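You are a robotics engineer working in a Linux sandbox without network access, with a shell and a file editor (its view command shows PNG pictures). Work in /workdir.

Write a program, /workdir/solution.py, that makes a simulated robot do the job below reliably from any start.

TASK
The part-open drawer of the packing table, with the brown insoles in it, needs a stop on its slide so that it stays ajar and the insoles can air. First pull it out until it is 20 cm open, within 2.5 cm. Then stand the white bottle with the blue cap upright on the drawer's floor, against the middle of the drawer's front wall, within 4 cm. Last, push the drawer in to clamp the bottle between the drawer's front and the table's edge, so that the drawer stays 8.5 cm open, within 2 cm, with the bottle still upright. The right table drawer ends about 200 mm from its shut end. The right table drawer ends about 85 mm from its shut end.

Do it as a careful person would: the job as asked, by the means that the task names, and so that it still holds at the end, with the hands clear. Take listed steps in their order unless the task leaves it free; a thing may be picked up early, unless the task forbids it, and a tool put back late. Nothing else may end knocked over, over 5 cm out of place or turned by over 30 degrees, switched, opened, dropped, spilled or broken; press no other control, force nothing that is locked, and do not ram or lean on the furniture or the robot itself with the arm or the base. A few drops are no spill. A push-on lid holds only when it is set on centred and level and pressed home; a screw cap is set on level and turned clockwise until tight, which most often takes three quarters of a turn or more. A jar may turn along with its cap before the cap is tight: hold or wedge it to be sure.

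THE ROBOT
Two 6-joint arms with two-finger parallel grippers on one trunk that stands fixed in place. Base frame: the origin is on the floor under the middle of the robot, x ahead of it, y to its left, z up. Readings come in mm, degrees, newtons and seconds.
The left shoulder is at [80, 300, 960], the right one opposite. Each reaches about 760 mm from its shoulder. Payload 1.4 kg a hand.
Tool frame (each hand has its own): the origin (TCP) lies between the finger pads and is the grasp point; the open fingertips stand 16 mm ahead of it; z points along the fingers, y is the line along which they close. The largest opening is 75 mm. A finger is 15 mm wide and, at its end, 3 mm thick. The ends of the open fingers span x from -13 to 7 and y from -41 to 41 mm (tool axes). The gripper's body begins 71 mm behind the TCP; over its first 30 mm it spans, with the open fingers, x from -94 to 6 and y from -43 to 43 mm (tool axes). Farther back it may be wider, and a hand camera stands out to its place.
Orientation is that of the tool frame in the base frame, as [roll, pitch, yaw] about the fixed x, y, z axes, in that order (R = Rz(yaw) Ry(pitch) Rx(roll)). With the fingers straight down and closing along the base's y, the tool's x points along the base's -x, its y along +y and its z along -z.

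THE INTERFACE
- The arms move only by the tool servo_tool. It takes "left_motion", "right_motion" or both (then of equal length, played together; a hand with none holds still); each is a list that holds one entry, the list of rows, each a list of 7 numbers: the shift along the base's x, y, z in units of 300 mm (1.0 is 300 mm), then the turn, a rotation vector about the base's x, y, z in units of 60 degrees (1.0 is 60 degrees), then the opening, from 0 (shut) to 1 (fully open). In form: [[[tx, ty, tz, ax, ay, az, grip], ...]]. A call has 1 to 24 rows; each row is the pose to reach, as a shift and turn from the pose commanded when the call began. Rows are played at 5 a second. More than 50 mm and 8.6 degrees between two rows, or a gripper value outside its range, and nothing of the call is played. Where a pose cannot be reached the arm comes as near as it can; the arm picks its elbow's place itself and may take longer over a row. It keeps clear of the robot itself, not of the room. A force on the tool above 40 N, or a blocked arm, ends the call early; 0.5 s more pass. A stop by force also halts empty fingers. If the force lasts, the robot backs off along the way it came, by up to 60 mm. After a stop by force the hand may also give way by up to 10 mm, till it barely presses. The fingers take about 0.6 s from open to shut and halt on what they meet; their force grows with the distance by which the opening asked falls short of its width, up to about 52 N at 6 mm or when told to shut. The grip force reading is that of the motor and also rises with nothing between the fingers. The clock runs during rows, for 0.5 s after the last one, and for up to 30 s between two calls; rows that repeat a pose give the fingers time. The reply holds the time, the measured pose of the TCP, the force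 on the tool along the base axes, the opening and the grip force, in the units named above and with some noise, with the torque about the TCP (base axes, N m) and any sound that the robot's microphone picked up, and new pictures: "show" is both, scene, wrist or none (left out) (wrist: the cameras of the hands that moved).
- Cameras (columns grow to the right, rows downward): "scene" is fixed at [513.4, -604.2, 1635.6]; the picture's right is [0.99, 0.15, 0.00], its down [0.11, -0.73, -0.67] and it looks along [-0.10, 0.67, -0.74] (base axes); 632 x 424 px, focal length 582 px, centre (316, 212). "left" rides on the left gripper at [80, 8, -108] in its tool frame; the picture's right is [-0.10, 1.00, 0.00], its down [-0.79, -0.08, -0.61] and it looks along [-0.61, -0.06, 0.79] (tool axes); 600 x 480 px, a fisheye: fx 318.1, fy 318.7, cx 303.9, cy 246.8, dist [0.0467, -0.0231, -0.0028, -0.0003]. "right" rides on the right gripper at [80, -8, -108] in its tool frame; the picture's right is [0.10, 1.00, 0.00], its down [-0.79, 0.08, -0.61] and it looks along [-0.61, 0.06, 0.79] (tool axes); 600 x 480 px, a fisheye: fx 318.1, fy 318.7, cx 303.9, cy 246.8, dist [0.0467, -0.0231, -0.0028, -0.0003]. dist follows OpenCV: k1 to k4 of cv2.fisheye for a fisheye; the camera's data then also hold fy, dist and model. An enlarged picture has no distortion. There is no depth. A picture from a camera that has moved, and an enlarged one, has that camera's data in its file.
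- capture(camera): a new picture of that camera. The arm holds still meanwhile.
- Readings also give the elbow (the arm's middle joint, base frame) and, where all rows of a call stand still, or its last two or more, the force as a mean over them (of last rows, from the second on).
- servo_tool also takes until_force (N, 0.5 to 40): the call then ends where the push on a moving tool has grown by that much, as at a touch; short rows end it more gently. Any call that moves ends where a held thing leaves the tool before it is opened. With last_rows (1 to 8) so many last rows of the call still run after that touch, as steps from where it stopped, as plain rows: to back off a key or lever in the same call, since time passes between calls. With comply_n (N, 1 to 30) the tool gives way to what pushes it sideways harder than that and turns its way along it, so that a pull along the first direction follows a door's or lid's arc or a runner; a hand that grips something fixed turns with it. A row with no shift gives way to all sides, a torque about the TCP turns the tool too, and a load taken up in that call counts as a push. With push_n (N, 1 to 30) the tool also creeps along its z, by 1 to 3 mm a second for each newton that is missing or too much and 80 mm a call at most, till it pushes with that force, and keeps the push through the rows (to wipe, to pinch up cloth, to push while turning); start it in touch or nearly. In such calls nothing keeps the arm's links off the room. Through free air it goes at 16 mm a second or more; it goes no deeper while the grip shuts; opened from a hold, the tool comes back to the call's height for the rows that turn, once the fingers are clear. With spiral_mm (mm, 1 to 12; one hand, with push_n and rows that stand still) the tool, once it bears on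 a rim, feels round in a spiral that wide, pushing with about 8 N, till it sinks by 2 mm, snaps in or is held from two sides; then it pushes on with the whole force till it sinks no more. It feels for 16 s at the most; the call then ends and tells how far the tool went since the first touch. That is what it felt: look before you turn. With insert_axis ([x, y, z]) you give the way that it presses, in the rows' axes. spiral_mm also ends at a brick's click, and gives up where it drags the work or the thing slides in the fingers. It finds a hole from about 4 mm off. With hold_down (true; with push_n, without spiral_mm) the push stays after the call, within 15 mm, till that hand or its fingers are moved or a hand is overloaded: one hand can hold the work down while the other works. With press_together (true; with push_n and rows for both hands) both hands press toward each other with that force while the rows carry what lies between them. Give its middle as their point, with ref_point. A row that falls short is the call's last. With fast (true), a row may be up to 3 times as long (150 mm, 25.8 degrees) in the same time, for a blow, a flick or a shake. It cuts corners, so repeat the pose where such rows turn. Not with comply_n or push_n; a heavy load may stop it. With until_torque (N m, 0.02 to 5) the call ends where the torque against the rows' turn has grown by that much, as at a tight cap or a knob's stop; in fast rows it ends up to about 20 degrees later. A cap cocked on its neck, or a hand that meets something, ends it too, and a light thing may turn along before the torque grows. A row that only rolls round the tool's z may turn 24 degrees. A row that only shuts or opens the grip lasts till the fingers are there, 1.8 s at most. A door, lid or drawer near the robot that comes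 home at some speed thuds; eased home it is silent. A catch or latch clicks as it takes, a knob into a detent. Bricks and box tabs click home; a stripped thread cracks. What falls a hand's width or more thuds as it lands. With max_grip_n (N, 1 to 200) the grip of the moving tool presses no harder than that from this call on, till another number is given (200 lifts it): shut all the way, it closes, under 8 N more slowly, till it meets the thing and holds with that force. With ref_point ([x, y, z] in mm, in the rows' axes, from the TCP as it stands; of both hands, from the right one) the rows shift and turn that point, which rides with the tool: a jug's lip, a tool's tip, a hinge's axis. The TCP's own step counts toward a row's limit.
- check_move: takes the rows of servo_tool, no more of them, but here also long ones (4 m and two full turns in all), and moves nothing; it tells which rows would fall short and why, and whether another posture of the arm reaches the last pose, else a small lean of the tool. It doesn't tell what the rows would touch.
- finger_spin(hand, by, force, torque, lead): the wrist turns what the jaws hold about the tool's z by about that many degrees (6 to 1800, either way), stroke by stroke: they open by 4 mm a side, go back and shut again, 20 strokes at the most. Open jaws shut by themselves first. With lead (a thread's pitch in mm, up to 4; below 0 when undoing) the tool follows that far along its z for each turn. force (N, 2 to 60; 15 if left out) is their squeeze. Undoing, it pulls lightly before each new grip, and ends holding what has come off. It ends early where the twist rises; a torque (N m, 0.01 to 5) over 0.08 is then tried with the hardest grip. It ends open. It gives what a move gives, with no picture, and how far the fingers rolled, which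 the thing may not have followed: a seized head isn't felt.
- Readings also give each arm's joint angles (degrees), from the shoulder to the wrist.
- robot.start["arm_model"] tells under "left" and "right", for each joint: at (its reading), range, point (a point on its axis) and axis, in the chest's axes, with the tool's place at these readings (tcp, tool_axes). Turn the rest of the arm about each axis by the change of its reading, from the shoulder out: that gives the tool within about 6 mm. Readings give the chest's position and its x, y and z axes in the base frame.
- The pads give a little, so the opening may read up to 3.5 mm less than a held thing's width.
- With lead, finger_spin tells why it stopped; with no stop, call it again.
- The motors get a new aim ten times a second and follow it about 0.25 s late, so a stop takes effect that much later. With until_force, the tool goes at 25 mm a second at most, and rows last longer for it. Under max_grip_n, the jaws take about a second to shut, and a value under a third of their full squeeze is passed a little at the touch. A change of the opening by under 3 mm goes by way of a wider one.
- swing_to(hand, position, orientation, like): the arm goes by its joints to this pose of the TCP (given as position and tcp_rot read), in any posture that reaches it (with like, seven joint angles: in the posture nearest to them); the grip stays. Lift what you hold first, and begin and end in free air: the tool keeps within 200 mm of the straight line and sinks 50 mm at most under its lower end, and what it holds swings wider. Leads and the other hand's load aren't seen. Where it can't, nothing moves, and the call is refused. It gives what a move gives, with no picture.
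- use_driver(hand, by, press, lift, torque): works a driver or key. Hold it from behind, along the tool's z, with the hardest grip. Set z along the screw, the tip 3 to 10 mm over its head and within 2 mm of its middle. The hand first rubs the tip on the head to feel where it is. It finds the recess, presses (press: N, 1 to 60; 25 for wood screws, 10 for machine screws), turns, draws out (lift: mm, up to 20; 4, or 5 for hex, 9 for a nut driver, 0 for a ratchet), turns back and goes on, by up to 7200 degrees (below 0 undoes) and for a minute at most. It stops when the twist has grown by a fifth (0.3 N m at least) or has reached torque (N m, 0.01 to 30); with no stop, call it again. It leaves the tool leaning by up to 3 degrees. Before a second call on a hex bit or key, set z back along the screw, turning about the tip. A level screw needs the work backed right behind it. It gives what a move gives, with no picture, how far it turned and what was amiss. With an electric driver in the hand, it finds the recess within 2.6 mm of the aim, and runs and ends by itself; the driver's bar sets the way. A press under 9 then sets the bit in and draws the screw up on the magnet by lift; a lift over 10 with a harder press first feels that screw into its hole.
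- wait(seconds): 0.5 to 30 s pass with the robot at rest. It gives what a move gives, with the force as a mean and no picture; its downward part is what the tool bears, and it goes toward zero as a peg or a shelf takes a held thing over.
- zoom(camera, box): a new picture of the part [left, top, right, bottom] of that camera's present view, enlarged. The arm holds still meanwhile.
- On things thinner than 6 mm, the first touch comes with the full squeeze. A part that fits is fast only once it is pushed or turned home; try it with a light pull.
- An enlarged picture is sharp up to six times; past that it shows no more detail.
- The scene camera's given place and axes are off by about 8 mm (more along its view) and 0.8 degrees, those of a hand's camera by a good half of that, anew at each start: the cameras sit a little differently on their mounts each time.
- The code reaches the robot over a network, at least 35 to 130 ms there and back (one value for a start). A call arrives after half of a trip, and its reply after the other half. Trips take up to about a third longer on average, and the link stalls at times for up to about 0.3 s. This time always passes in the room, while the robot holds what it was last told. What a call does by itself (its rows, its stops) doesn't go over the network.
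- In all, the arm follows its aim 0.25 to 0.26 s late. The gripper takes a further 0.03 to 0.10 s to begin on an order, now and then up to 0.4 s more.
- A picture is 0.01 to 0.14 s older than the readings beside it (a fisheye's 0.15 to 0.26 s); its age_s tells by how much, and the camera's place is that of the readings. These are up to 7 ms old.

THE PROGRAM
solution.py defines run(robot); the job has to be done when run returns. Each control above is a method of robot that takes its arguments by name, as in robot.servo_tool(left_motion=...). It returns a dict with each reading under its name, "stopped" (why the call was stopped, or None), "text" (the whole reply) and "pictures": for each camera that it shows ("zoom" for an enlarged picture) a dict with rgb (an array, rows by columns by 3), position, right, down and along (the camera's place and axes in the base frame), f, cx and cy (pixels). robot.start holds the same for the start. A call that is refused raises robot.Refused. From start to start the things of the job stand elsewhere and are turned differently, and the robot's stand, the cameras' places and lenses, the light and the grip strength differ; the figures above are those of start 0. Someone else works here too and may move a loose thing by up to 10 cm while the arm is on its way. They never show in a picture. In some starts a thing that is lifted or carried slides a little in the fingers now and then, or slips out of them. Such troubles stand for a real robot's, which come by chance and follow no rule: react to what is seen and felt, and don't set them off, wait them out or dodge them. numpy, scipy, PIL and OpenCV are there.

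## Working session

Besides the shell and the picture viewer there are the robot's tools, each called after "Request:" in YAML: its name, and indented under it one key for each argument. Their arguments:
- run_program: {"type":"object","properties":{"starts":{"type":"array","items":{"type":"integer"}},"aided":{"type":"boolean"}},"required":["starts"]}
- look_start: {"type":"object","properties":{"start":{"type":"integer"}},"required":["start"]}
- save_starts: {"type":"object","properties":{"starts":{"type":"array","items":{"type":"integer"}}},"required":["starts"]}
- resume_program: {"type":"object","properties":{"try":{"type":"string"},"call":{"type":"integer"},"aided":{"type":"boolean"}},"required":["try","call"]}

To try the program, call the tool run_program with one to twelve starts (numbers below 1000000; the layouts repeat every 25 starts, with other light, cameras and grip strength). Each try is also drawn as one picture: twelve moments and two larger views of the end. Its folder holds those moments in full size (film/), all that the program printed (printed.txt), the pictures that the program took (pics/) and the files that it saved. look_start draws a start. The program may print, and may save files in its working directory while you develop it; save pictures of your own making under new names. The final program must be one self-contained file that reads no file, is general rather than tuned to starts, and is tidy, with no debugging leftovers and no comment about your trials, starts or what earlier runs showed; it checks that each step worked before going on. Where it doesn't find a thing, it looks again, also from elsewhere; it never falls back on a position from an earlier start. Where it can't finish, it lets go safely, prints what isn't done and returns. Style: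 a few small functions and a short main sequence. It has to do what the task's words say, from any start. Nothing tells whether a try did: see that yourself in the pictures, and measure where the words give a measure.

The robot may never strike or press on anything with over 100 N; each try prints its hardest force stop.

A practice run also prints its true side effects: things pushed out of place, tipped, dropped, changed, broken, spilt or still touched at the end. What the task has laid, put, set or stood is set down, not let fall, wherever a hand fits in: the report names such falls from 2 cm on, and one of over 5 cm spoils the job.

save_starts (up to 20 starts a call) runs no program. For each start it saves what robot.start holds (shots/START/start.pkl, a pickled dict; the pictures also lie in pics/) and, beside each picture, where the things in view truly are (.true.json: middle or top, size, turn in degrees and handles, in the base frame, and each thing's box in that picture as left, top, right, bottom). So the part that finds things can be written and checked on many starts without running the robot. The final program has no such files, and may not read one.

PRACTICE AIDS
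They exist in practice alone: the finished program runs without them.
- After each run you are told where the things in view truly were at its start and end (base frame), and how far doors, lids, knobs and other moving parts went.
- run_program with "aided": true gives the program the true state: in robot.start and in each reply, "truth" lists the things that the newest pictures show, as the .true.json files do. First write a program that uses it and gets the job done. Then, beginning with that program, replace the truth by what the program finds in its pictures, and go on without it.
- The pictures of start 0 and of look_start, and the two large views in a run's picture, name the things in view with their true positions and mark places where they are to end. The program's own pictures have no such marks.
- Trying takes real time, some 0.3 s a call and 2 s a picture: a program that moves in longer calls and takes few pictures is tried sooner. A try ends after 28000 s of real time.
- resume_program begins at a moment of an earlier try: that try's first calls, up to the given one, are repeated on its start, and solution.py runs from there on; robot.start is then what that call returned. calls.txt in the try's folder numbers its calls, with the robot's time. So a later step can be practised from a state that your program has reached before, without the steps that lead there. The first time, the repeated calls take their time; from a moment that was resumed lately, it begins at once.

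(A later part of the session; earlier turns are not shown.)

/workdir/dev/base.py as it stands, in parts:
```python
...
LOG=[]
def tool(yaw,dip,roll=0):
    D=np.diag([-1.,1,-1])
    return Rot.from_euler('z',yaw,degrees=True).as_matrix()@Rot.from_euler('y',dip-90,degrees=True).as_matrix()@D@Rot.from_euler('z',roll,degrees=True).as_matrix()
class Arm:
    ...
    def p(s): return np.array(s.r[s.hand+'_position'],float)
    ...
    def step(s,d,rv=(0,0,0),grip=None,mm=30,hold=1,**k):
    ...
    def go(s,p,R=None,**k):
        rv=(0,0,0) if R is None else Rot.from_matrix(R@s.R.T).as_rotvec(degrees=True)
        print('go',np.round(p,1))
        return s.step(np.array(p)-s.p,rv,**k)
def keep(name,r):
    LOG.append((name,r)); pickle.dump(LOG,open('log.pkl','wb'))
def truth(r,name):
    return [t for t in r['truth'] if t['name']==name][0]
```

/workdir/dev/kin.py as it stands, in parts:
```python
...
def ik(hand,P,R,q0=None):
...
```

View /workdir/pics/a.png

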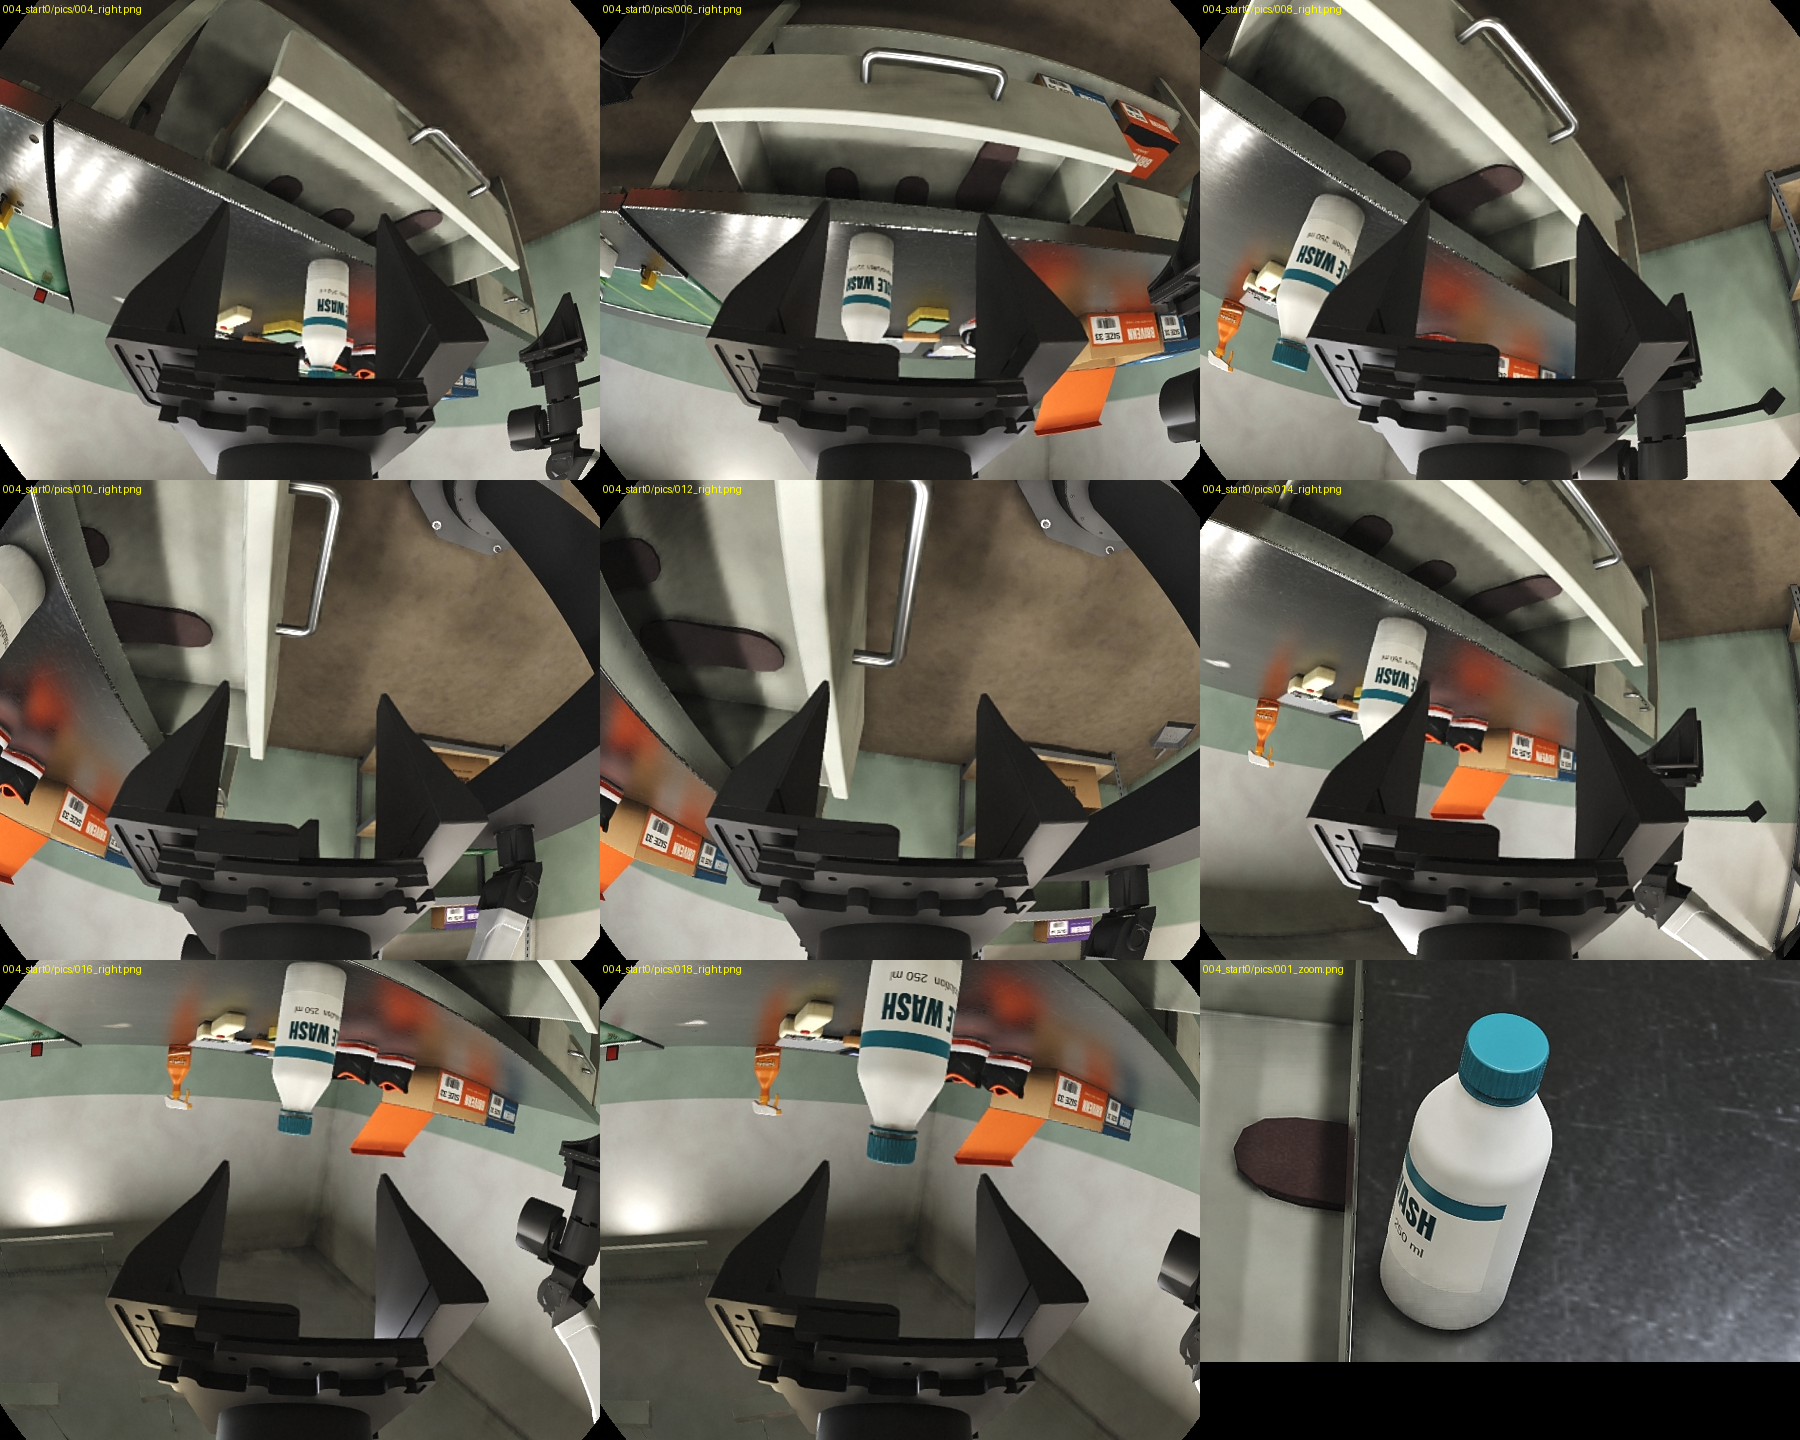

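```bash
cd /workdir; python3 - <<'E'
import pickle,numpy as np,cv2
L=dict(pickle.load(open('runs/004_start0/log.pkl','rb')))
im=L['v1']['pictures']['right']['rgb']
cv2.imwrite('pics/a.png',cv2.resize(im[0:260,:,::-1],None,fx=3,fy=3,interpolation=cv2.INTER_CUBIC))
im=L['zh']['pictures']['zoom']; print({k:v for k,v in im.items() if k!='rgb'},im['rgb'].shape)
E
```

```text
{'position': array([ 513.4, -604.2, 1635.6]), 'right': array([0.988 , 0.1546, 0.    ]), 'down': array([ 0.1143, -0.73  , -0.6738]), 'along': array([-0.1042,  0.6657, -0.7389]), 'f': 1372.0, 'cx': 177.0, 'cy': 146.0, 'age_s': 0.068} (424, 632, 3)
```

View /workdir/pics/a.png

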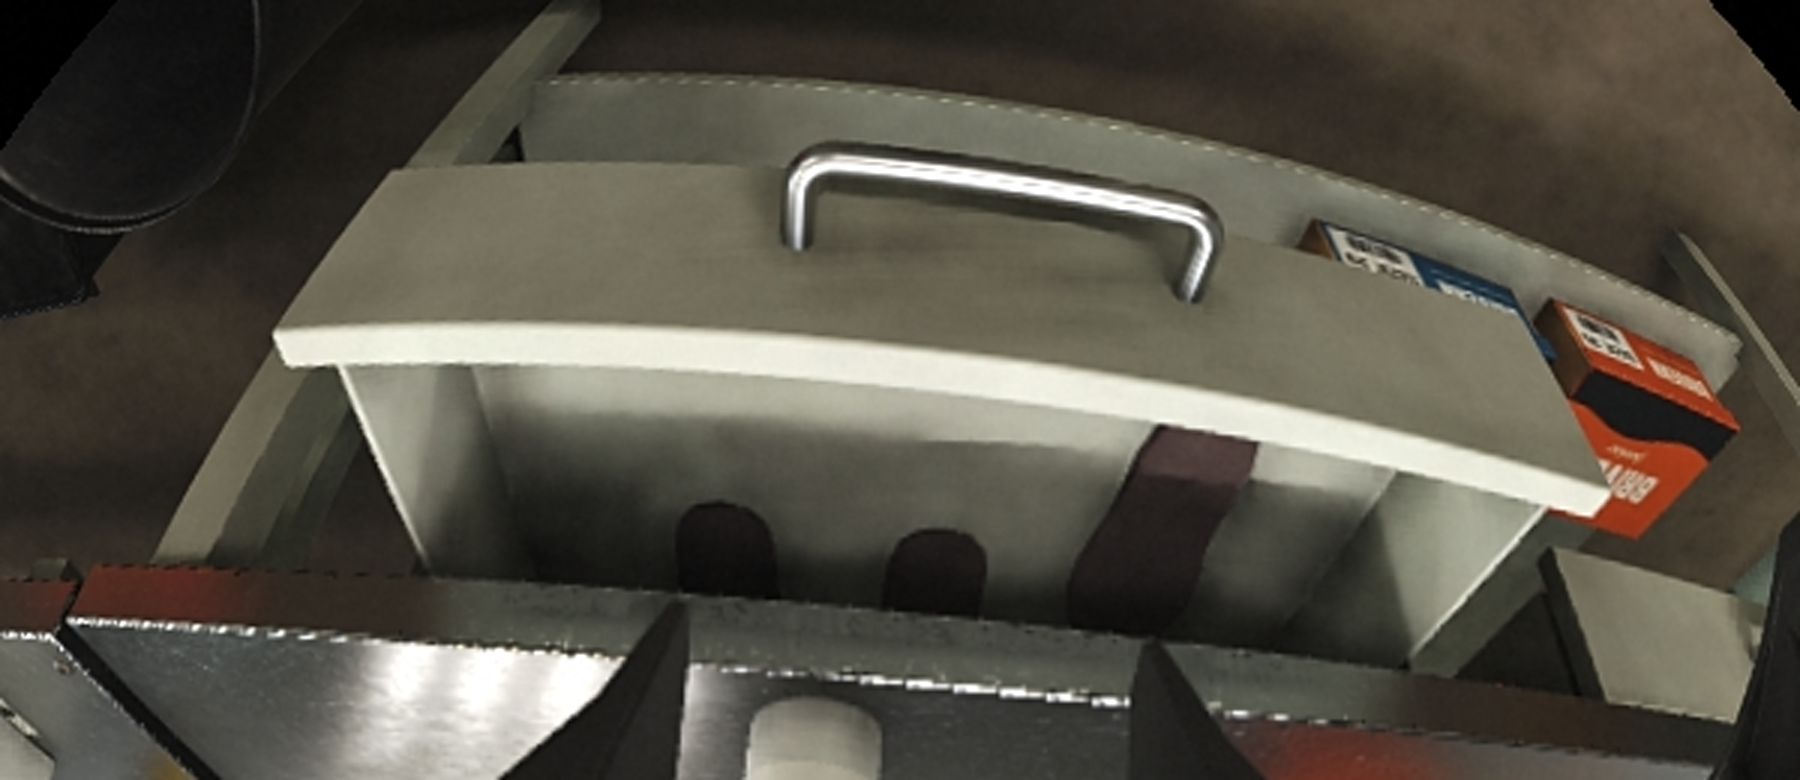

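View /workdir/runs/004_start0/pics/002_zoom.png

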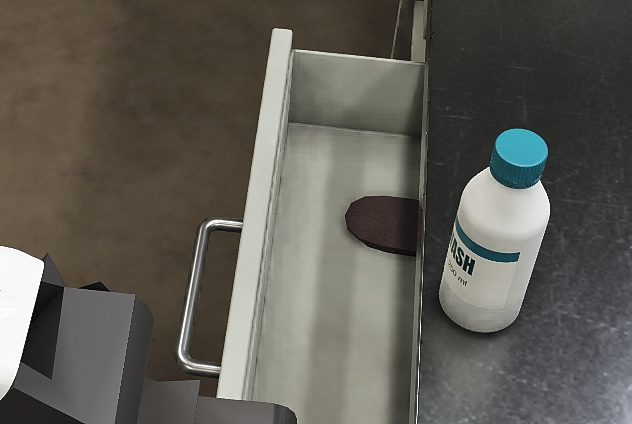

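```bash
cd /workdir; cat > dev/cam.py <<'E'
import numpy as np, pickle, cv2, json
from scipy.spatial.transform import Rotation as Rot
class Cam:
    def __init__(s,pic):
        s.rgb=pic['rgb']; s.p=np.array(pic['position'],float)
        R=np.array([pic['right'],pic['down'],pic['along']],float).T
        s.R=Rot.from_matrix(R).as_matrix()
        s.f=np.array([pic['f'],pic.get('fy',pic['f'])]); s.c=np.array([pic['cx'],pic['cy']])
        s.k=np.array(pic['dist']) if pic.get('model')=='fisheye' else None
    def moved(s,x):
        import copy; c=copy.copy(s); c.p=s.p+x[:3]; c.R=Rot.from_rotvec(np.radians(x[3:6])).as_matrix()@s.R; return c
    def proj(s,P):
        q=(np.asarray(P,float)-s.p)@s.R
        if s.k is None: return q[...,:2]/q[...,2:]*s.f+s.c
        r=np.hypot(q[...,0],q[...,1]); th=np.arctan2(r,q[...,2]); t2=th*th
        td=th*(1+t2*(s.k[0]+t2*(s.k[1]+t2*(s.k[2]+t2*s.k[3]))))
        return q[...,:2]*(td/np.maximum(r,1e-9))[...,None]*s.f+s.c
    def ray(s,uv):
        m=(np.asarray(uv,float)-s.c)/s.f
        if s.k is None: d=np.concatenate([m,np.ones_like(m[...,:1])],-1)
        else:
            td=np.linalg.norm(m,axis=-1); th=td.copy()
            for _ in range(8):
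                t2=th*th; th=td/(1+t2*(s.k[0]+t2*(s.k[1]+t2*(s.k[2]+t2*s.k[3]))))
            d=np.concatenate([m*(np.sin(th)/np.maximum(td,1e-9))[...,None],np.cos(th)[...,None]],-1)
        d=d/np.linalg.norm(d,axis=-1,keepdims=True)
        return d@s.R.T
    def hit(s,uv,ax,val):
        d=s.ray(uv); return s.p+d*((val-s.p[ax])/d[...,ax])[...,None]
E
python3 - <<'E'
import sys; sys.path.insert(0,'dev')
from cam import *
from scipy.optimize import least_squares
np.set_printoptions(precision=1,suppress=True)
L=dict(pickle.load(open('runs/004_start0/log.pkl','rb')))
w=Cam(L['v1']['pictures']['right']); z=Cam(L['zh']['pictures']['zoom'])
def model(s):
    xf,t,W,zt,zb,hl,xt,zu,ys,zs=s
    return xf,t,W,zt,zb,hl,xt,zu,ys,zs
def res(x):
    xf,t,W,zt,zb,hl,xt,zu,ys,zs=x[:10]
    cw=w.moved(x[10:16]); cz=z.moved(x[16:22]); o=np.array([432,30,0])
    r=[]
    for P,uv in [((xf,-W,zt),(273,331)),((xf+t,-W,zt),(288,367)),((xf,-W,zb),(391,171)),((xf,W,zt),(1611,490)),((xf+t,W,zt),(1594,516)),((xf,-hl,745),(797,243)),((xf,hl,745),(1189,296)),((207,-48,840+14),(815,715))][:-1]:
        r+=list(cw.proj(o+P)-np.array(uv)/3)
    def line(c,A,B,uv):
        A=o+A;B=o+B; n=np.cross(A-c.p,B-c.p); n/=np.linalg.norm(n); return n@c.ray(uv)*c.f[0]
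    for A,B,uvs in [((0,-50,745),(0,50,745),[(880,163),(1160,206)]),((xt,0,840),(xt,1,840),[(90,622),(400,640),(850,680),(1100,697)]),((xt,0,zu),(xt,1,zu),[(120,566),(600,588),(1300,655)]),((0,-ys,zs),(1,-ys,zs),[(345,372),(425,565)]),((0,ys,zs),(1,ys,zs),[(1535,512),(1415,655)])]:
        for uv in uvs: r.append(line(cw,np.array(A),np.array(B),np.array(uv)/3))
    for P,uv in [((xf,W,zt),(272,28.5)),((xf+t,W,zt),(292,29)),((207,-48,1001),(521,147))]:
        r+=list((cz.proj(o+P)-np.array(uv))/2)
    for A,B,uvs in [((0,-50,745),(0,50,745),[(202,240),(184,345)]),((xt,0,840),(xt,1,840),[(432,20),(420,400)]),((xf,0,zt),(xf,1,zt),[(217,395)]),((0,ys,zs),(1,ys,zs),[(300,51),(415,64)]),((0,hl,745),(1,hl,745),[(228,224)]),((0,-hl,745),(1,-hl,745),[(205,370)])]:
        for uv in uvs: r.append(line(cz,np.array(A),np.array(B),np.array(uv))/2)
    r+=list(x[10:13]/8)+list(x[13:16]/3)+list(x[16:19]/8)+list(x[19:22]/.8)
    return np.array(r)
s=least_squares(res,np.r_[35,18,245,800,665,64,168,810,225,785,np.zeros(12)])
print(s.x,s.fun)
E
```

```text
[ 34.6  16.5 251.6 801.3 691.2  71.7 168.5 805.2 235.4 791.5 -12.    3.6
  11.8   0.5  -2.6   1.6  -1.3  -2.9  -8.6  -0.3  -0.1  -0.5] [-0.1 -0.  -0.2 -0.3  0.5  0.4  0.9  0.  -1.  -0.   0.1 -0.4  0.  -0.2
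  0.   0.2 -0.4 -0.7  0.9 -1.   0.   0.2 -0.2 -0.1  0.1  0.6 -0.7  0.4
 -0.4 -0.3  0.3 -0.2  0.3 -0.1 -0.  -0.   0.6 -0.6 -0.2  0.3  0.2 -0.1
 -1.5  0.4  1.5  0.2 -0.9  0.5 -0.2 -0.4 -1.1 -0.3 -0.2 -0.6]
```

```bash
cd /workdir; cat >> dev/base.py <<'E'
def frame(z,y):
    z=np.array(z,float); z/=np.linalg.norm(z); y=np.array(y,float); y-=z*(y@z); y/=np.linalg.norm(y)
    return np.array([np.cross(y,z),y,z]).T
def handle_R(side,lean=.35,tip=.3):
    z=np.array([lean,-side*tip,-1.]); y=np.cross(z,[0,side,0])
    R=frame(z,y)
    if R[1,0]*side<0: R=frame(z,-y)
    return R
E
python3 - <<'E'
import sys; sys.path.insert(0,'dev')
from kin import *
from base import handle_R
np.set_printoptions(precision=0,suppress=True)
for hx,hy in[(322,-20),(322,80),(482,80),(540,80),(540,-20)]:
    for hand,s in(('right',-1),('left',1)):
        print('handle',hand,hx,hy,*ik(hand,[hx,hy,745],handle_R(s)),*ik(hand,[hx,hy,860],handle_R(s)))
E
cat > dev/e2.py <<'E'
def run(robot):
    keep('start',robot.start)
    h=np.array(truth(robot.start,'right table drawer')['handles'][0])
    b=np.array(truth(robot.start,'sole wash bottle')['centre'])
    L=Arm(robot,'left'); R=Arm(robot,'right')
    def look(a,name,p,Rm,show='wrist',**k):
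        a.go(p,Rm,**k); keep(name,a.go(p,Rm,show=show))
    look(L,'A0',[h[0]-30,h[1]+120,960],tool(-10,75))
    look(L,'A1',[h[0]-10,h[1]+10,930],tool(0,80))
    HR=handle_R(1)
    look(L,'B0',h-HR[:,2]*120,HR,grip=.45)
    look(L,'B1',h-HR[:,2]*50,HR)
    look(L,'B2',h,HR,show='both')
    keep('B3',L.step([0,0,0],grip=0,hold=4,show='both'))
    keep('B4',L.step([-60,0,0],mm=8,show='both'))
    print(truth(L.r,'right table drawer'))
    keep('B5',L.step([0,0,0],grip=.45,hold=3,show='wrist'))
    keep('B6',L.step(-HR[:,2]*120,show='wrist'))
    h=np.array(truth(L.r,'right table drawer')['handles'][0]); print(h)
    look(L,'O0',[h[0]+70,h[1]+200,900],tool(-90,70),show='both',grip=1)
    look(L,'O1',[h[0]+70,h[1]+230,950],tool(-90,80),show='wrist')
    yaw=np.degrees(np.arctan2(b[1]+300,b[0]-60)); G=tool(yaw,20); u=np.array([np.cos(np.radians(yaw)),np.sin(np.radians(yaw)),0])
    cap=np.array([b[0],b[1],992])
    look(R,'C0',cap-u*130,G)
    look(R,'C1',cap-u*50,G)
    look(R,'C2',cap,G,show='both')
    keep('C3',R.step([0,0,0],grip=0,hold=6,show='both',max_grip_n=30))
    keep('C4',R.step([0,0,25],mm=8,show='both'))
    print(truth(R.r,'sole wash bottle'))
    G=tool(15,20)
    look(R,'D0',[h[0]+85+25,h[1],1010],G,show='both',mm=15); print(truth(R.r,'sole wash bottle')); keep('D0l',robot.capture(camera='left'))
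    look(R,'D1',[h[0]+85+25,h[1],875],G,show='both',mm=15); print(truth(R.r,'sole wash bottle')); keep('D1l',robot.capture(camera='left'))
E
cat dev/base.py dev/e2.py > solution.py
```

```text
handle right 322 -20 [ 53.  34.   0. 124.  -2.  95. -40.] 1.0019504837548572e-13 [ 53.  16.   0. 117.  23.  95. -40.] 9.016283635094661e-12
handle left 322 -20 [ 57.  38.   0. 115.   3.  97. -37.] 1.6278785851820884e-13 [ 57.  23.   0. 108.  26.  97. -37.] 2.4549207183998077e-13
handle right 322 80 [ 61.  46.   0.  99.  11.  99. -33.] 2.612362196433499e-13 [ 61.  33.   0.  92.  32.  99. -33.] 2.8067668324060593e-13
handle left 322 80 [ 47.  28.   0. 136.  -9.  93. -47.] 2.3814964529254517e-13 [ 47.   7.   0. 128.  20.  93. -47.] 2.0935400009018475e-13
handle right 482 80 [ 46.  66.   0.  60.  30.  92. -47.] 1.5209010752480243e-12 [ 46.  57.   0.  49.  49.  92. -47.] 2.578814469557315e-13
handle left 482 80 [ 31.  45.   0. 101.   9.  86. -61.] 1.567773761855521e-13 [ 31.  32.   0.  94.  30.  86. -61.] 5.6517822623992e-12
handle right 540 80 [ 42.  87.   0.  17.  51.  90. -51.] 2.1849079135344111e-13 [ 42.  76.   0.  14.  63.  90. -51.] 9.894288316680974
handle left 540 80 [ 27.  54.   0.  83.  19.  84. -64.] 1.310751276682862e-11 [ 27.  43.   0.  75.  38.  84. -64.] 3.378967020404871e-13
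handle right 540 -20 [ 33.  61.   0.  70.  25.  87. -59.] 3.6178144879581307e-13 [ 33.  51.   0.  61.  43.  87. -59.] 1.2240872570089047e-13
handle left 540 -20 [ 37.  67.   0.  58.  31.  88. -56.] 6.401806502840551e-14 [ 37.  59.   0.  47.  50.  88. -56.] 2.8981087646790925e-13
```

Request:
run_program:
  starts: [0]
  aided: true

```text
start 0: the program ran to its end; ended at 49 s after 32 calls; force stops 0; side effects: wash bottle/cap is still touched; picture: runs/005_start0/film.png
truly, at the start (base frame, mm): right table drawer middle [609.0, 30.0, 732.0], slid to 140.0 (shut 0.0, open 340.0); sole wash bottle middle [639.0, -18.0, 919.0], turned -101.0 degrees; right insole middle [645.0, 149.0, 709.0], turned -92.0 degrees; right insole middle [651.0, 151.0, 706.0], turned -89.0 degrees; lid middle [639.0, -18.0, 993.0], turned -101.0 degrees; emergency stop button middle [679.0, -572.0, 929.0], slid to 0.0 (shut 0.0, open 8.0); red stop button middle [679.0, -638.0, 912.0], slid to -0.0 (shut 0.0, open 4.0)
truly, at the end (base frame, mm): right table drawer middle [568.0, 30.0, 732.0], slid to 180.7 (shut 0.0, open 340.0); sole wash bottle middle [493.0, 30.0, 799.0], turned -112.0 degrees; inside of the right drawer top [642.0, 30.0, 704.0], turned -90.0 degrees; lid middle [493.0, 33.0, 873.0], turned -112.0 degrees; right insole middle [604.0, 149.0, 709.0], turned -92.0 degrees; right insole middle [611.0, 151.0, 706.0], turned -89.0 degrees; left insole middle [718.0, 39.0, 706.0], turned -90.0 degrees; left insole middle [712.0, -79.0, 706.0], turned -90.0 degrees
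truly, parts that move: right table drawer slides from 0 (shut) to 340 (open) mm: 140 at the start, 140 to 180.7 on the way, 180.7 at the end; emergency stop button slides from 0 (shut) to 8 (open) mm: 0 at the start, 0 to 0 on the way, 0 at the end; red stop button slides from 0 (shut) to 4 (open) mm: -0 at the start, -0 to -0 on the way, -0 at the end; detector power button slides from 0 (shut) to 3 (open) mm: -0 at the start, -0 to -0 on the way, -0 at the end; small right shoe tongue turns from 0 (shut) to -55 (open) degrees: -50 at the start, -50 to -50 on the way, -50 at the end
] F [-1.5, 0.7, -2.0] gap 74.9 0.0 q [7.7, 29.9, 0.0, 72.4, 76.4, 80.2, -82.2] None
go [522.1 -74.9 992. ]
right t 30.8 p [520.6, -74.6, 998.3] rot [178.1, 70.3, -156.0] F [-1.4, -0.7, 1.4] gap 74.9 0.0 q [26.0, 10.8, 0.0, 116.0, -17.1, 90.0, 0.7] None
go [522.1 -74.9 992. ]
right t 31.8 p [523.4, -74.8, 991.9] rot [-178.4, 70.2, -152.4] F [-2.4, -1.4, 1.4] gap 74.9 0.0 q [26.0, 11.9, 0.0, 116.2, -18.2, 90.1, -0.5] None
go [594.  -39.9 992. ]
right t 33.2 p [593.4, -40.2, 992.3] rot [-178.6, 70.0, -152.7] F [-4.9, -1.4, -0.2] gap 74.9 0.1 q [26.1, 27.7, 0.0, 94.0, -11.8, 90.3, -0.4] None
go [594.  -39.9 992. ]
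right t 34.2 p [593.6, -39.5, 989.9] rot [179.9, 69.7, -154.2] F [-3.4, -1.5, -0.4] gap 74.9 0.0 q [26.0, 28.0, 0.0, 93.9, -11.6, 90.0, 0.1] None
go [639. -18. 992.]
right t 35.4 p [637.1, -17.8, 994.3] rot [179.9, 70.1, -154.2] F [-4.1, -2.1, -0.3] gap 74.9 0.0 q [26.1, 38.5, 0.0, 76.5, -5.1, 90.1, 0.1] None
go [639. -18. 992.]
right t 36.4 p [638.0, -17.9, 988.0] rot [179.8, 69.5, -154.2] F [-2.7, -0.1, 1.4] gap 74.9 0.1 q [26.0, 39.1, 0.0, 76.4, -5.1, 90.1, 0.1] None
right t 40.2 p [639.4, -18.3, 989.7] rot [179.1, 69.8, -154.7] F [-1.8, -0.3, 0.6] gap 30.4 30.8 q [25.8, 39.2, 0.0, 76.2, -5.2, 89.6, 0.2] None
right t 41.8 p [635.7, -20.4, 991.4] rot [179.2, 67.0, -154.6] F [-4.2, -2.2, -3.4] gap 30.4 31.0 q [25.8, 39.2, 0.0, 73.4, 0.5, 89.5, 0.2] None
{'name': 'sole wash bottle', 'centre': [631.0, -18.0, 920.0], 'size': [56.0, 56.0, 158.0], 'yaw': -101.0, 'tilt': 4, 'foot_top_z': [839.0, 1001.0]}
go [ 501.   30. 1010.]
right t 44.7 p [503.3, 29.6, 1001.9] rot [-174.2, 68.2, -158.7] F [3.9, 4.0, -2.0] gap 30.4 30.3 q [43.7, 21.8, 0.0, 98.1, -5.6, 116.5, 9.1] None
go [ 501.   30. 1010.]
right t 45.6 p [501.1, 29.6, 1008.5] rot [-178.6, 69.6, -164.1] F [4.0, 3.2, -2.8] gap 30.4 30.2 q [44.0, 20.8, 0.0, 99.1, -6.8, 117.5, 10.6] None
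{'name': 'sole wash bottle', 'centre': [498.0, 32.0, 937.0], 'size': [56.0, 56.0, 158.0], 'yaw': -113.0, 'tilt': 2, 'foot_top_z': [857.0, 1018.0]}
go [501.  30. 875.]
right t 48.4 p [498.3, 28.3, 888.3] rot [177.7, 71.3, -167.4] F [-0.4, 0.1, 0.4] gap 30.4 30.5 q [44.1, 33.0, 0.0, 113.6, -35.4, 117.4, 10.9] None
go [501.  30. 875.]
right t 49.4 p [497.3, 27.0, 869.4] rot [-179.8, 69.6, -164.8] F [-2.9, -2.4, -0.2] gap 30.4 30.0 q [44.0, 35.2, 0.0, 113.5, -35.7, 117.0, 10.8] None
{'name': 'sole wash bottle', 'centre': [493.0, 30.0, 799.0], 'size': [56.0, 56.0, 158.0], 'yaw': -112.0, 'tilt': 2, 'foot_top_z': [719.0, 879.0]}
```

```bash
cd /workdir; grep -v '^go' runs/005_start0/printed.txt | cut -c1-190 | head -20; ls runs/005_start0/pics/*.png | xargs -n1 basename | tr '\n' ' '; cat > dev/show.py <<'E'
import sys,pickle
from PIL import Image, ImageDraw
def show(run,names,out='pics/a.png',cols=3,w=600):
    L=dict(pickle.load(open(run+'/log.pkl','rb')))
    ims=[]
    for n in names:
        k,c=n.split(':'); i=Image.fromarray(L[k]['pictures'][c]['rgb']); i=i.resize((w,int(i.height*w/i.width))); ImageDraw.Draw(i).text((3,3),n,fill='yellow'); ims.append(i)
    h=max(i.height for i in ims)
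    S=Image.new('RGB',(w*cols,h*((len(ims)+cols-1)//cols)))
    for k,i in enumerate(ims): S.paste(i,((k%cols)*w,(k//cols)*h))
    S.save(out)
if __name__=='__main__': show(sys.argv[1],sys.argv[2:])
E
python3 dev/show.py runs/005_start0 A0:left A1:left B0:left B1:left B2:left B3:left B4:scene O0:left O1:left C0:right C2:right C4:right D0:right D1:right D1l:left
```

```text
left t 2.0 p [397.9, 150.8, 953.8] rot [180.0, 14.0, 169.7] F [0.3, 0.8, -2.0] gap 74.9 0.2 q [23.7, 18.3, 0.0, 88.4, 59.7, 93.2, 13.0] None
left t 3.0 p [403.4, 149.7, 962.0] rot [179.9, 15.4, 169.8] F [-2.1, 1.8, -2.7] gap 74.9 0.1 q [23.7, 18.1, 0.0, 86.9, 60.1, 93.6, 13.1] None
left t 4.6 p [423.0, 41.9, 936.8] rot [-179.7, 10.6, -179.6] F [-5.3, 3.6, -1.4] gap 74.9 0.1 q [34.4, 40.8, 0.0, 58.0, 72.2, 95.8, 34.3] None
left t 5.6 p [423.8, 40.1, 932.5] rot [-179.9, 10.4, -179.8] F [-2.9, 3.0, 0.0] gap 74.9 0.1 q [34.5, 41.5, 0.0, 57.8, 72.0, 95.9, 34.3] None
left t 9.2 p [394.0, 61.0, 846.2] rot [160.1, 14.1, 85.2] F [3.6, -2.7, 0.5] gap 33.8 0.0 q [40.8, 22.0, 0.0, 112.5, 21.4, 90.9, -51.7] None
left t 10.2 p [394.7, 59.7, 855.3] rot [159.6, 15.5, 84.2] F [2.1, -3.4, -0.6] gap 33.8 0.0 q [40.4, 20.4, 0.0, 112.7, 21.6, 89.5, -52.5] None
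left t 11.6 p [413.1, 45.8, 793.3] rot [160.2, 14.8, 84.5] F [-2.7, 1.8, 1.6] gap 33.8 0.0 q [40.3, 32.7, 0.0, 110.1, 12.7, 89.8, -52.6] None
left t 12.6 p [415.2, 44.4, 789.8] rot [160.3, 14.7, 84.6] F [-3.9, 1.8, 0.7] gap 33.8 0.1 q [40.2, 33.7, 0.0, 109.5, 12.5, 89.8, -52.6] None
left t 13.8 p [431.5, 29.8, 745.4] rot [160.1, 14.9, 84.7] F [-3.9, 1.6, 1.3] gap 33.8 0.0 q [40.3, 43.5, 0.0, 104.7, 7.1, 89.8, -52.3] None
left t 14.7 p [431.8, 29.7, 745.2] rot [160.1, 14.9, 84.7] F [-2.4, 1.5, 2.5] gap 33.8 0.0 q [40.3, 43.5, 0.0, 104.6, 7.1, 89.8, -52.3] None
left t 16.5 p [433.6, 29.1, 745.9] rot [159.6, 15.1, 85.0] F [-3.5, 2.4, 1.4] gap 11.8 51.9 q [40.3, 43.6, 0.0, 104.5, 6.8, 90.1, -52.0] None
left t 19.0 p [391.7, 28.3, 745.8] rot [156.8, 15.4, 84.4] F [6.5, -1.2, -0.3] gap 11.8 51.8 q [45.1, 38.5, 0.0, 116.2, -2.2, 93.6, -48.2] None
{'name': 'right table drawer', 'centre': [569.0, 30.0, 732.0], 'handles': [[392.0, 30.0, 745.0]], 'moves': 'slides', 'axis': [-1.0, 0.0, 0.0], 'now': 180.2, 'shut_open': [0.0, 340.0]}
left t 20.6 p [382.2, 28.8, 742.8] rot [158.4, 15.0, 84.2] F [3.1, -1.9, -2.9] gap 33.8 0.0 q [45.7, 38.4, 0.0, 116.7, -1.0, 93.0, -47.9] None
left t 22.2 p [340.3, 58.8, 851.4] rot [159.2, 15.2, 84.3] F [2.6, -1.2, -0.4] gap 33.8 0.0 q [47.0, 13.3, 0.0, 123.3, 17.9, 92.9, -46.6] None
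[391.  30. 745.]
left t 24.6 p [454.7, 234.6, 902.4] rot [180.0, 19.5, 90.5] F [-5.0, -0.2, -0.6] gap 74.9 0.1 q [7.4, 28.5, 0.0, 85.4, 63.3, 70.7, -81.6] None
left t 25.6 p [462.7, 231.2, 898.9] rot [-179.9, 19.7, 90.2] F [-1.2, 0.3, 0.5] gap 74.9 0.0 q [7.6, 30.7, 0.0, 82.8, 63.8, 70.5, -81.7] None
left t 26.8 p [460.5, 257.8, 942.4] rot [-178.7, 10.6, 90.3] F [-1.8, -0.9, -2.3] gap 74.9 0.2 q [7.7, 30.9, 0.0, 72.6, 76.4, 79.3, -82.1] None
left t 27.8 p [461.8, 260.1, 950.2] rot [179.9, 9.9, 89.9] F [-1.5, 0.7, -2.0] gap 74.9 0.0 q [7.7, 29.9, 0.0, 72.4, 76.4, 80.2, -82.2] None
000_left.png 000_right.png 000_scene.png 002_left.png 004_left.png 007_left.png 010_left.png 012_left.png 012_scene.png 013_left.png 013_scene.png 014_left.png 014_scene.png 015_left.png 016_left.png 019_left.png 019_scene.png 021_left.png 024_right.png 026_right.png 028_right.png 028_scene.png 029_right.png 029_scene.png 030_right.png 030_scene.png 032_right.png 032_scene.png 033_left.png 035_right.png 035_scene.png 036_left.png 
```

View /workdir/pics/a.png

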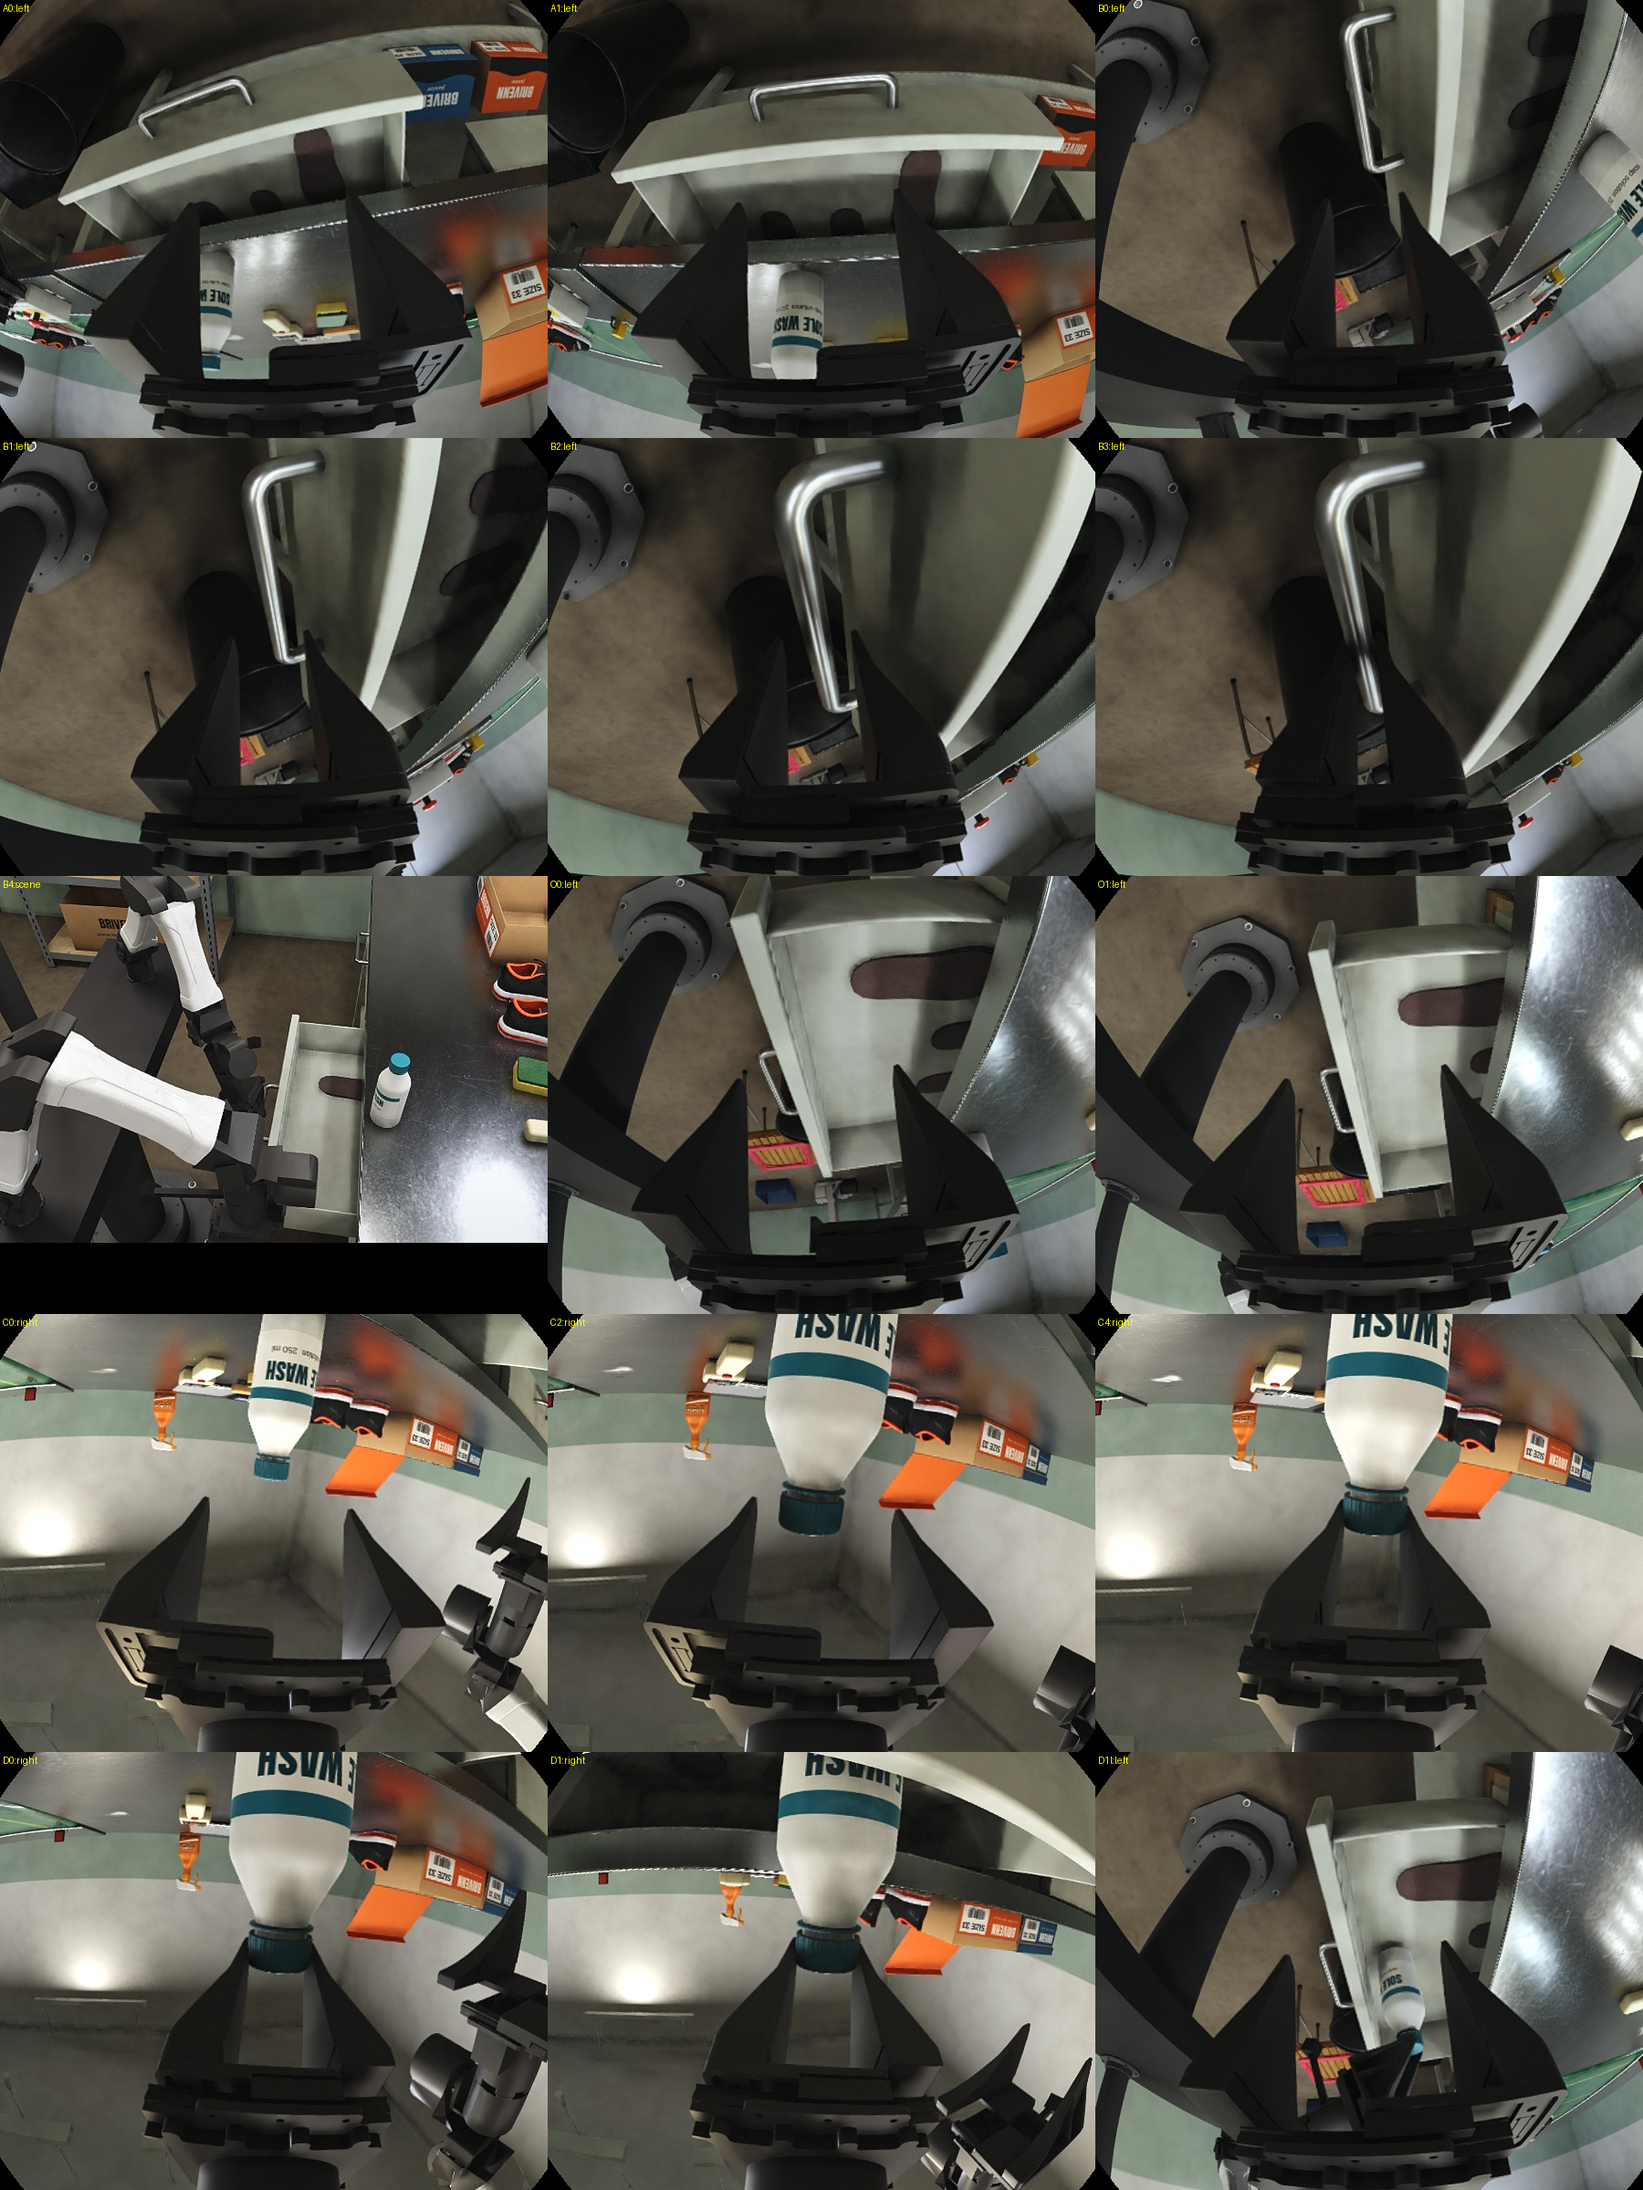

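```bash
cd /workdir; cat > dev/e3.py <<'E'
def run(robot):
    keep('start',robot.start)
    h=np.array(truth(robot.start,'right table drawer')['handles'][0])
    b=np.array(truth(robot.start,'sole wash bottle')['centre'])
    L=Arm(robot,'left'); R=Arm(robot,'right')
    def look(a,name,p,Rm,show='wrist',**k):
        a.go(p,Rm,**k); keep(name,a.go(p,Rm,show=show))
    look(L,'A1',[h[0]-20,h[1]+20,940],tool(-10,75))
    HR=handle_R(1)
    look(L,'B0',h-HR[:,2]*130,HR,grip=.5)
    L.go(h,HR); keep('B2',L.go(h,HR,show='wrist'))
    L.step([0,0,0],grip=0,hold=4)
    x=L.p[0]-60
    L.step([-60,0,0],mm=8)
    for i in range(2): L.step([x-L.p[0],0,0],mm=8)
    L.step([0,0,0],grip=.45,hold=3)
    keep('B6',L.step(-HR[:,2]*130,show='wrist'))
    h=np.array(truth(L.r,'right table drawer')['handles'][0]); print(h)
    look(L,'O0',[h[0]+75,h[1]+210,900],tool(-90,75),show='both',grip=1)
    b=np.array(truth(L.r,'sole wash bottle')['centre'])
    yaw=np.degrees(np.arctan2(b[1]+300,b[0]-60)); G=tool(yaw,15); u=np.array([np.cos(np.radians(yaw)),np.sin(np.radians(yaw)),0])
    cap=np.array([b[0],b[1],992])
    look(R,'C0',cap-u*130,G,show='both')
    b=np.array(truth(R.r,'sole wash bottle')['centre']);cap=np.array([b[0],b[1],992])
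    look(R,'C1',cap-u*60,G)
    b=np.array(truth(R.r,'sole wash bottle')['centre']);cap=np.array([b[0],b[1],992])
    look(R,'C2',cap,G)
    R.step([0,0,0],grip=0,hold=4,max_grip_n=40)
    keep('C4',R.step([5,2,45],mm=8,show='wrist'))
    print(truth(R.r,'sole wash bottle'))
    G=tool(25,20-5)
    look(R,'D0',[h[0]+85+30,h[1],1015],G,show='both',mm=15); print(truth(R.r,'sole wash bottle'))
    look(R,'D1',[h[0]+85+15,h[1],872],G,show='both',mm=15); print(truth(R.r,'sole wash bottle')); keep('D1l',robot.capture(camera='left'))
    look(R,'D2',[h[0]+85+3,h[1],867],G,mm=5); print(truth(R.r,'sole wash bottle')); keep('D2l',robot.capture(camera='left'))
    R.step([0,0,-15],mm=4);R.step([0,0,-15],mm=4); keep('D3l',robot.capture(camera='left')); print(truth(LOG[-1][1],'sole wash bottle'))
    R.step([0,0,0],grip=1,hold=4)
    R.step(-G[:,2]*80+[0,0,30]); R.go([380,-250,950],tool(10,45))
    keep('D4l',robot.capture(camera='left')); print(truth(LOG[-1][1],'sole wash bottle'))
    L.go(L.p+[-100,0,30]); look(L,'E0',h-HR[:,2]*130,HR,grip=.5)
    L.go(h,HR); L.go(h,HR)
    L.step([0,0,0],grip=0,hold=4)
    L.step([100,0,0],mm=8)
    for i in range(8):
        L.step([8,0,0],mm=4,show='scene')
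        print(truth(L.r,'right table drawer')['now'],truth(L.r,'sole wash bottle'))
    L.step([0,0,0],grip=.45,hold=3)
    keep('E6',L.step(-HR[:,2]*130,show='wrist'))
    look(L,'O1',[h[0]+150,h[1]+210,900],tool(-90,75),show='both',grip=1)
    print(truth(L.r,'right table drawer')['now'],truth(L.r,'sole wash bottle'))
E
cat dev/base.py dev/e3.py > solution.py
```

```text
(no output)
```

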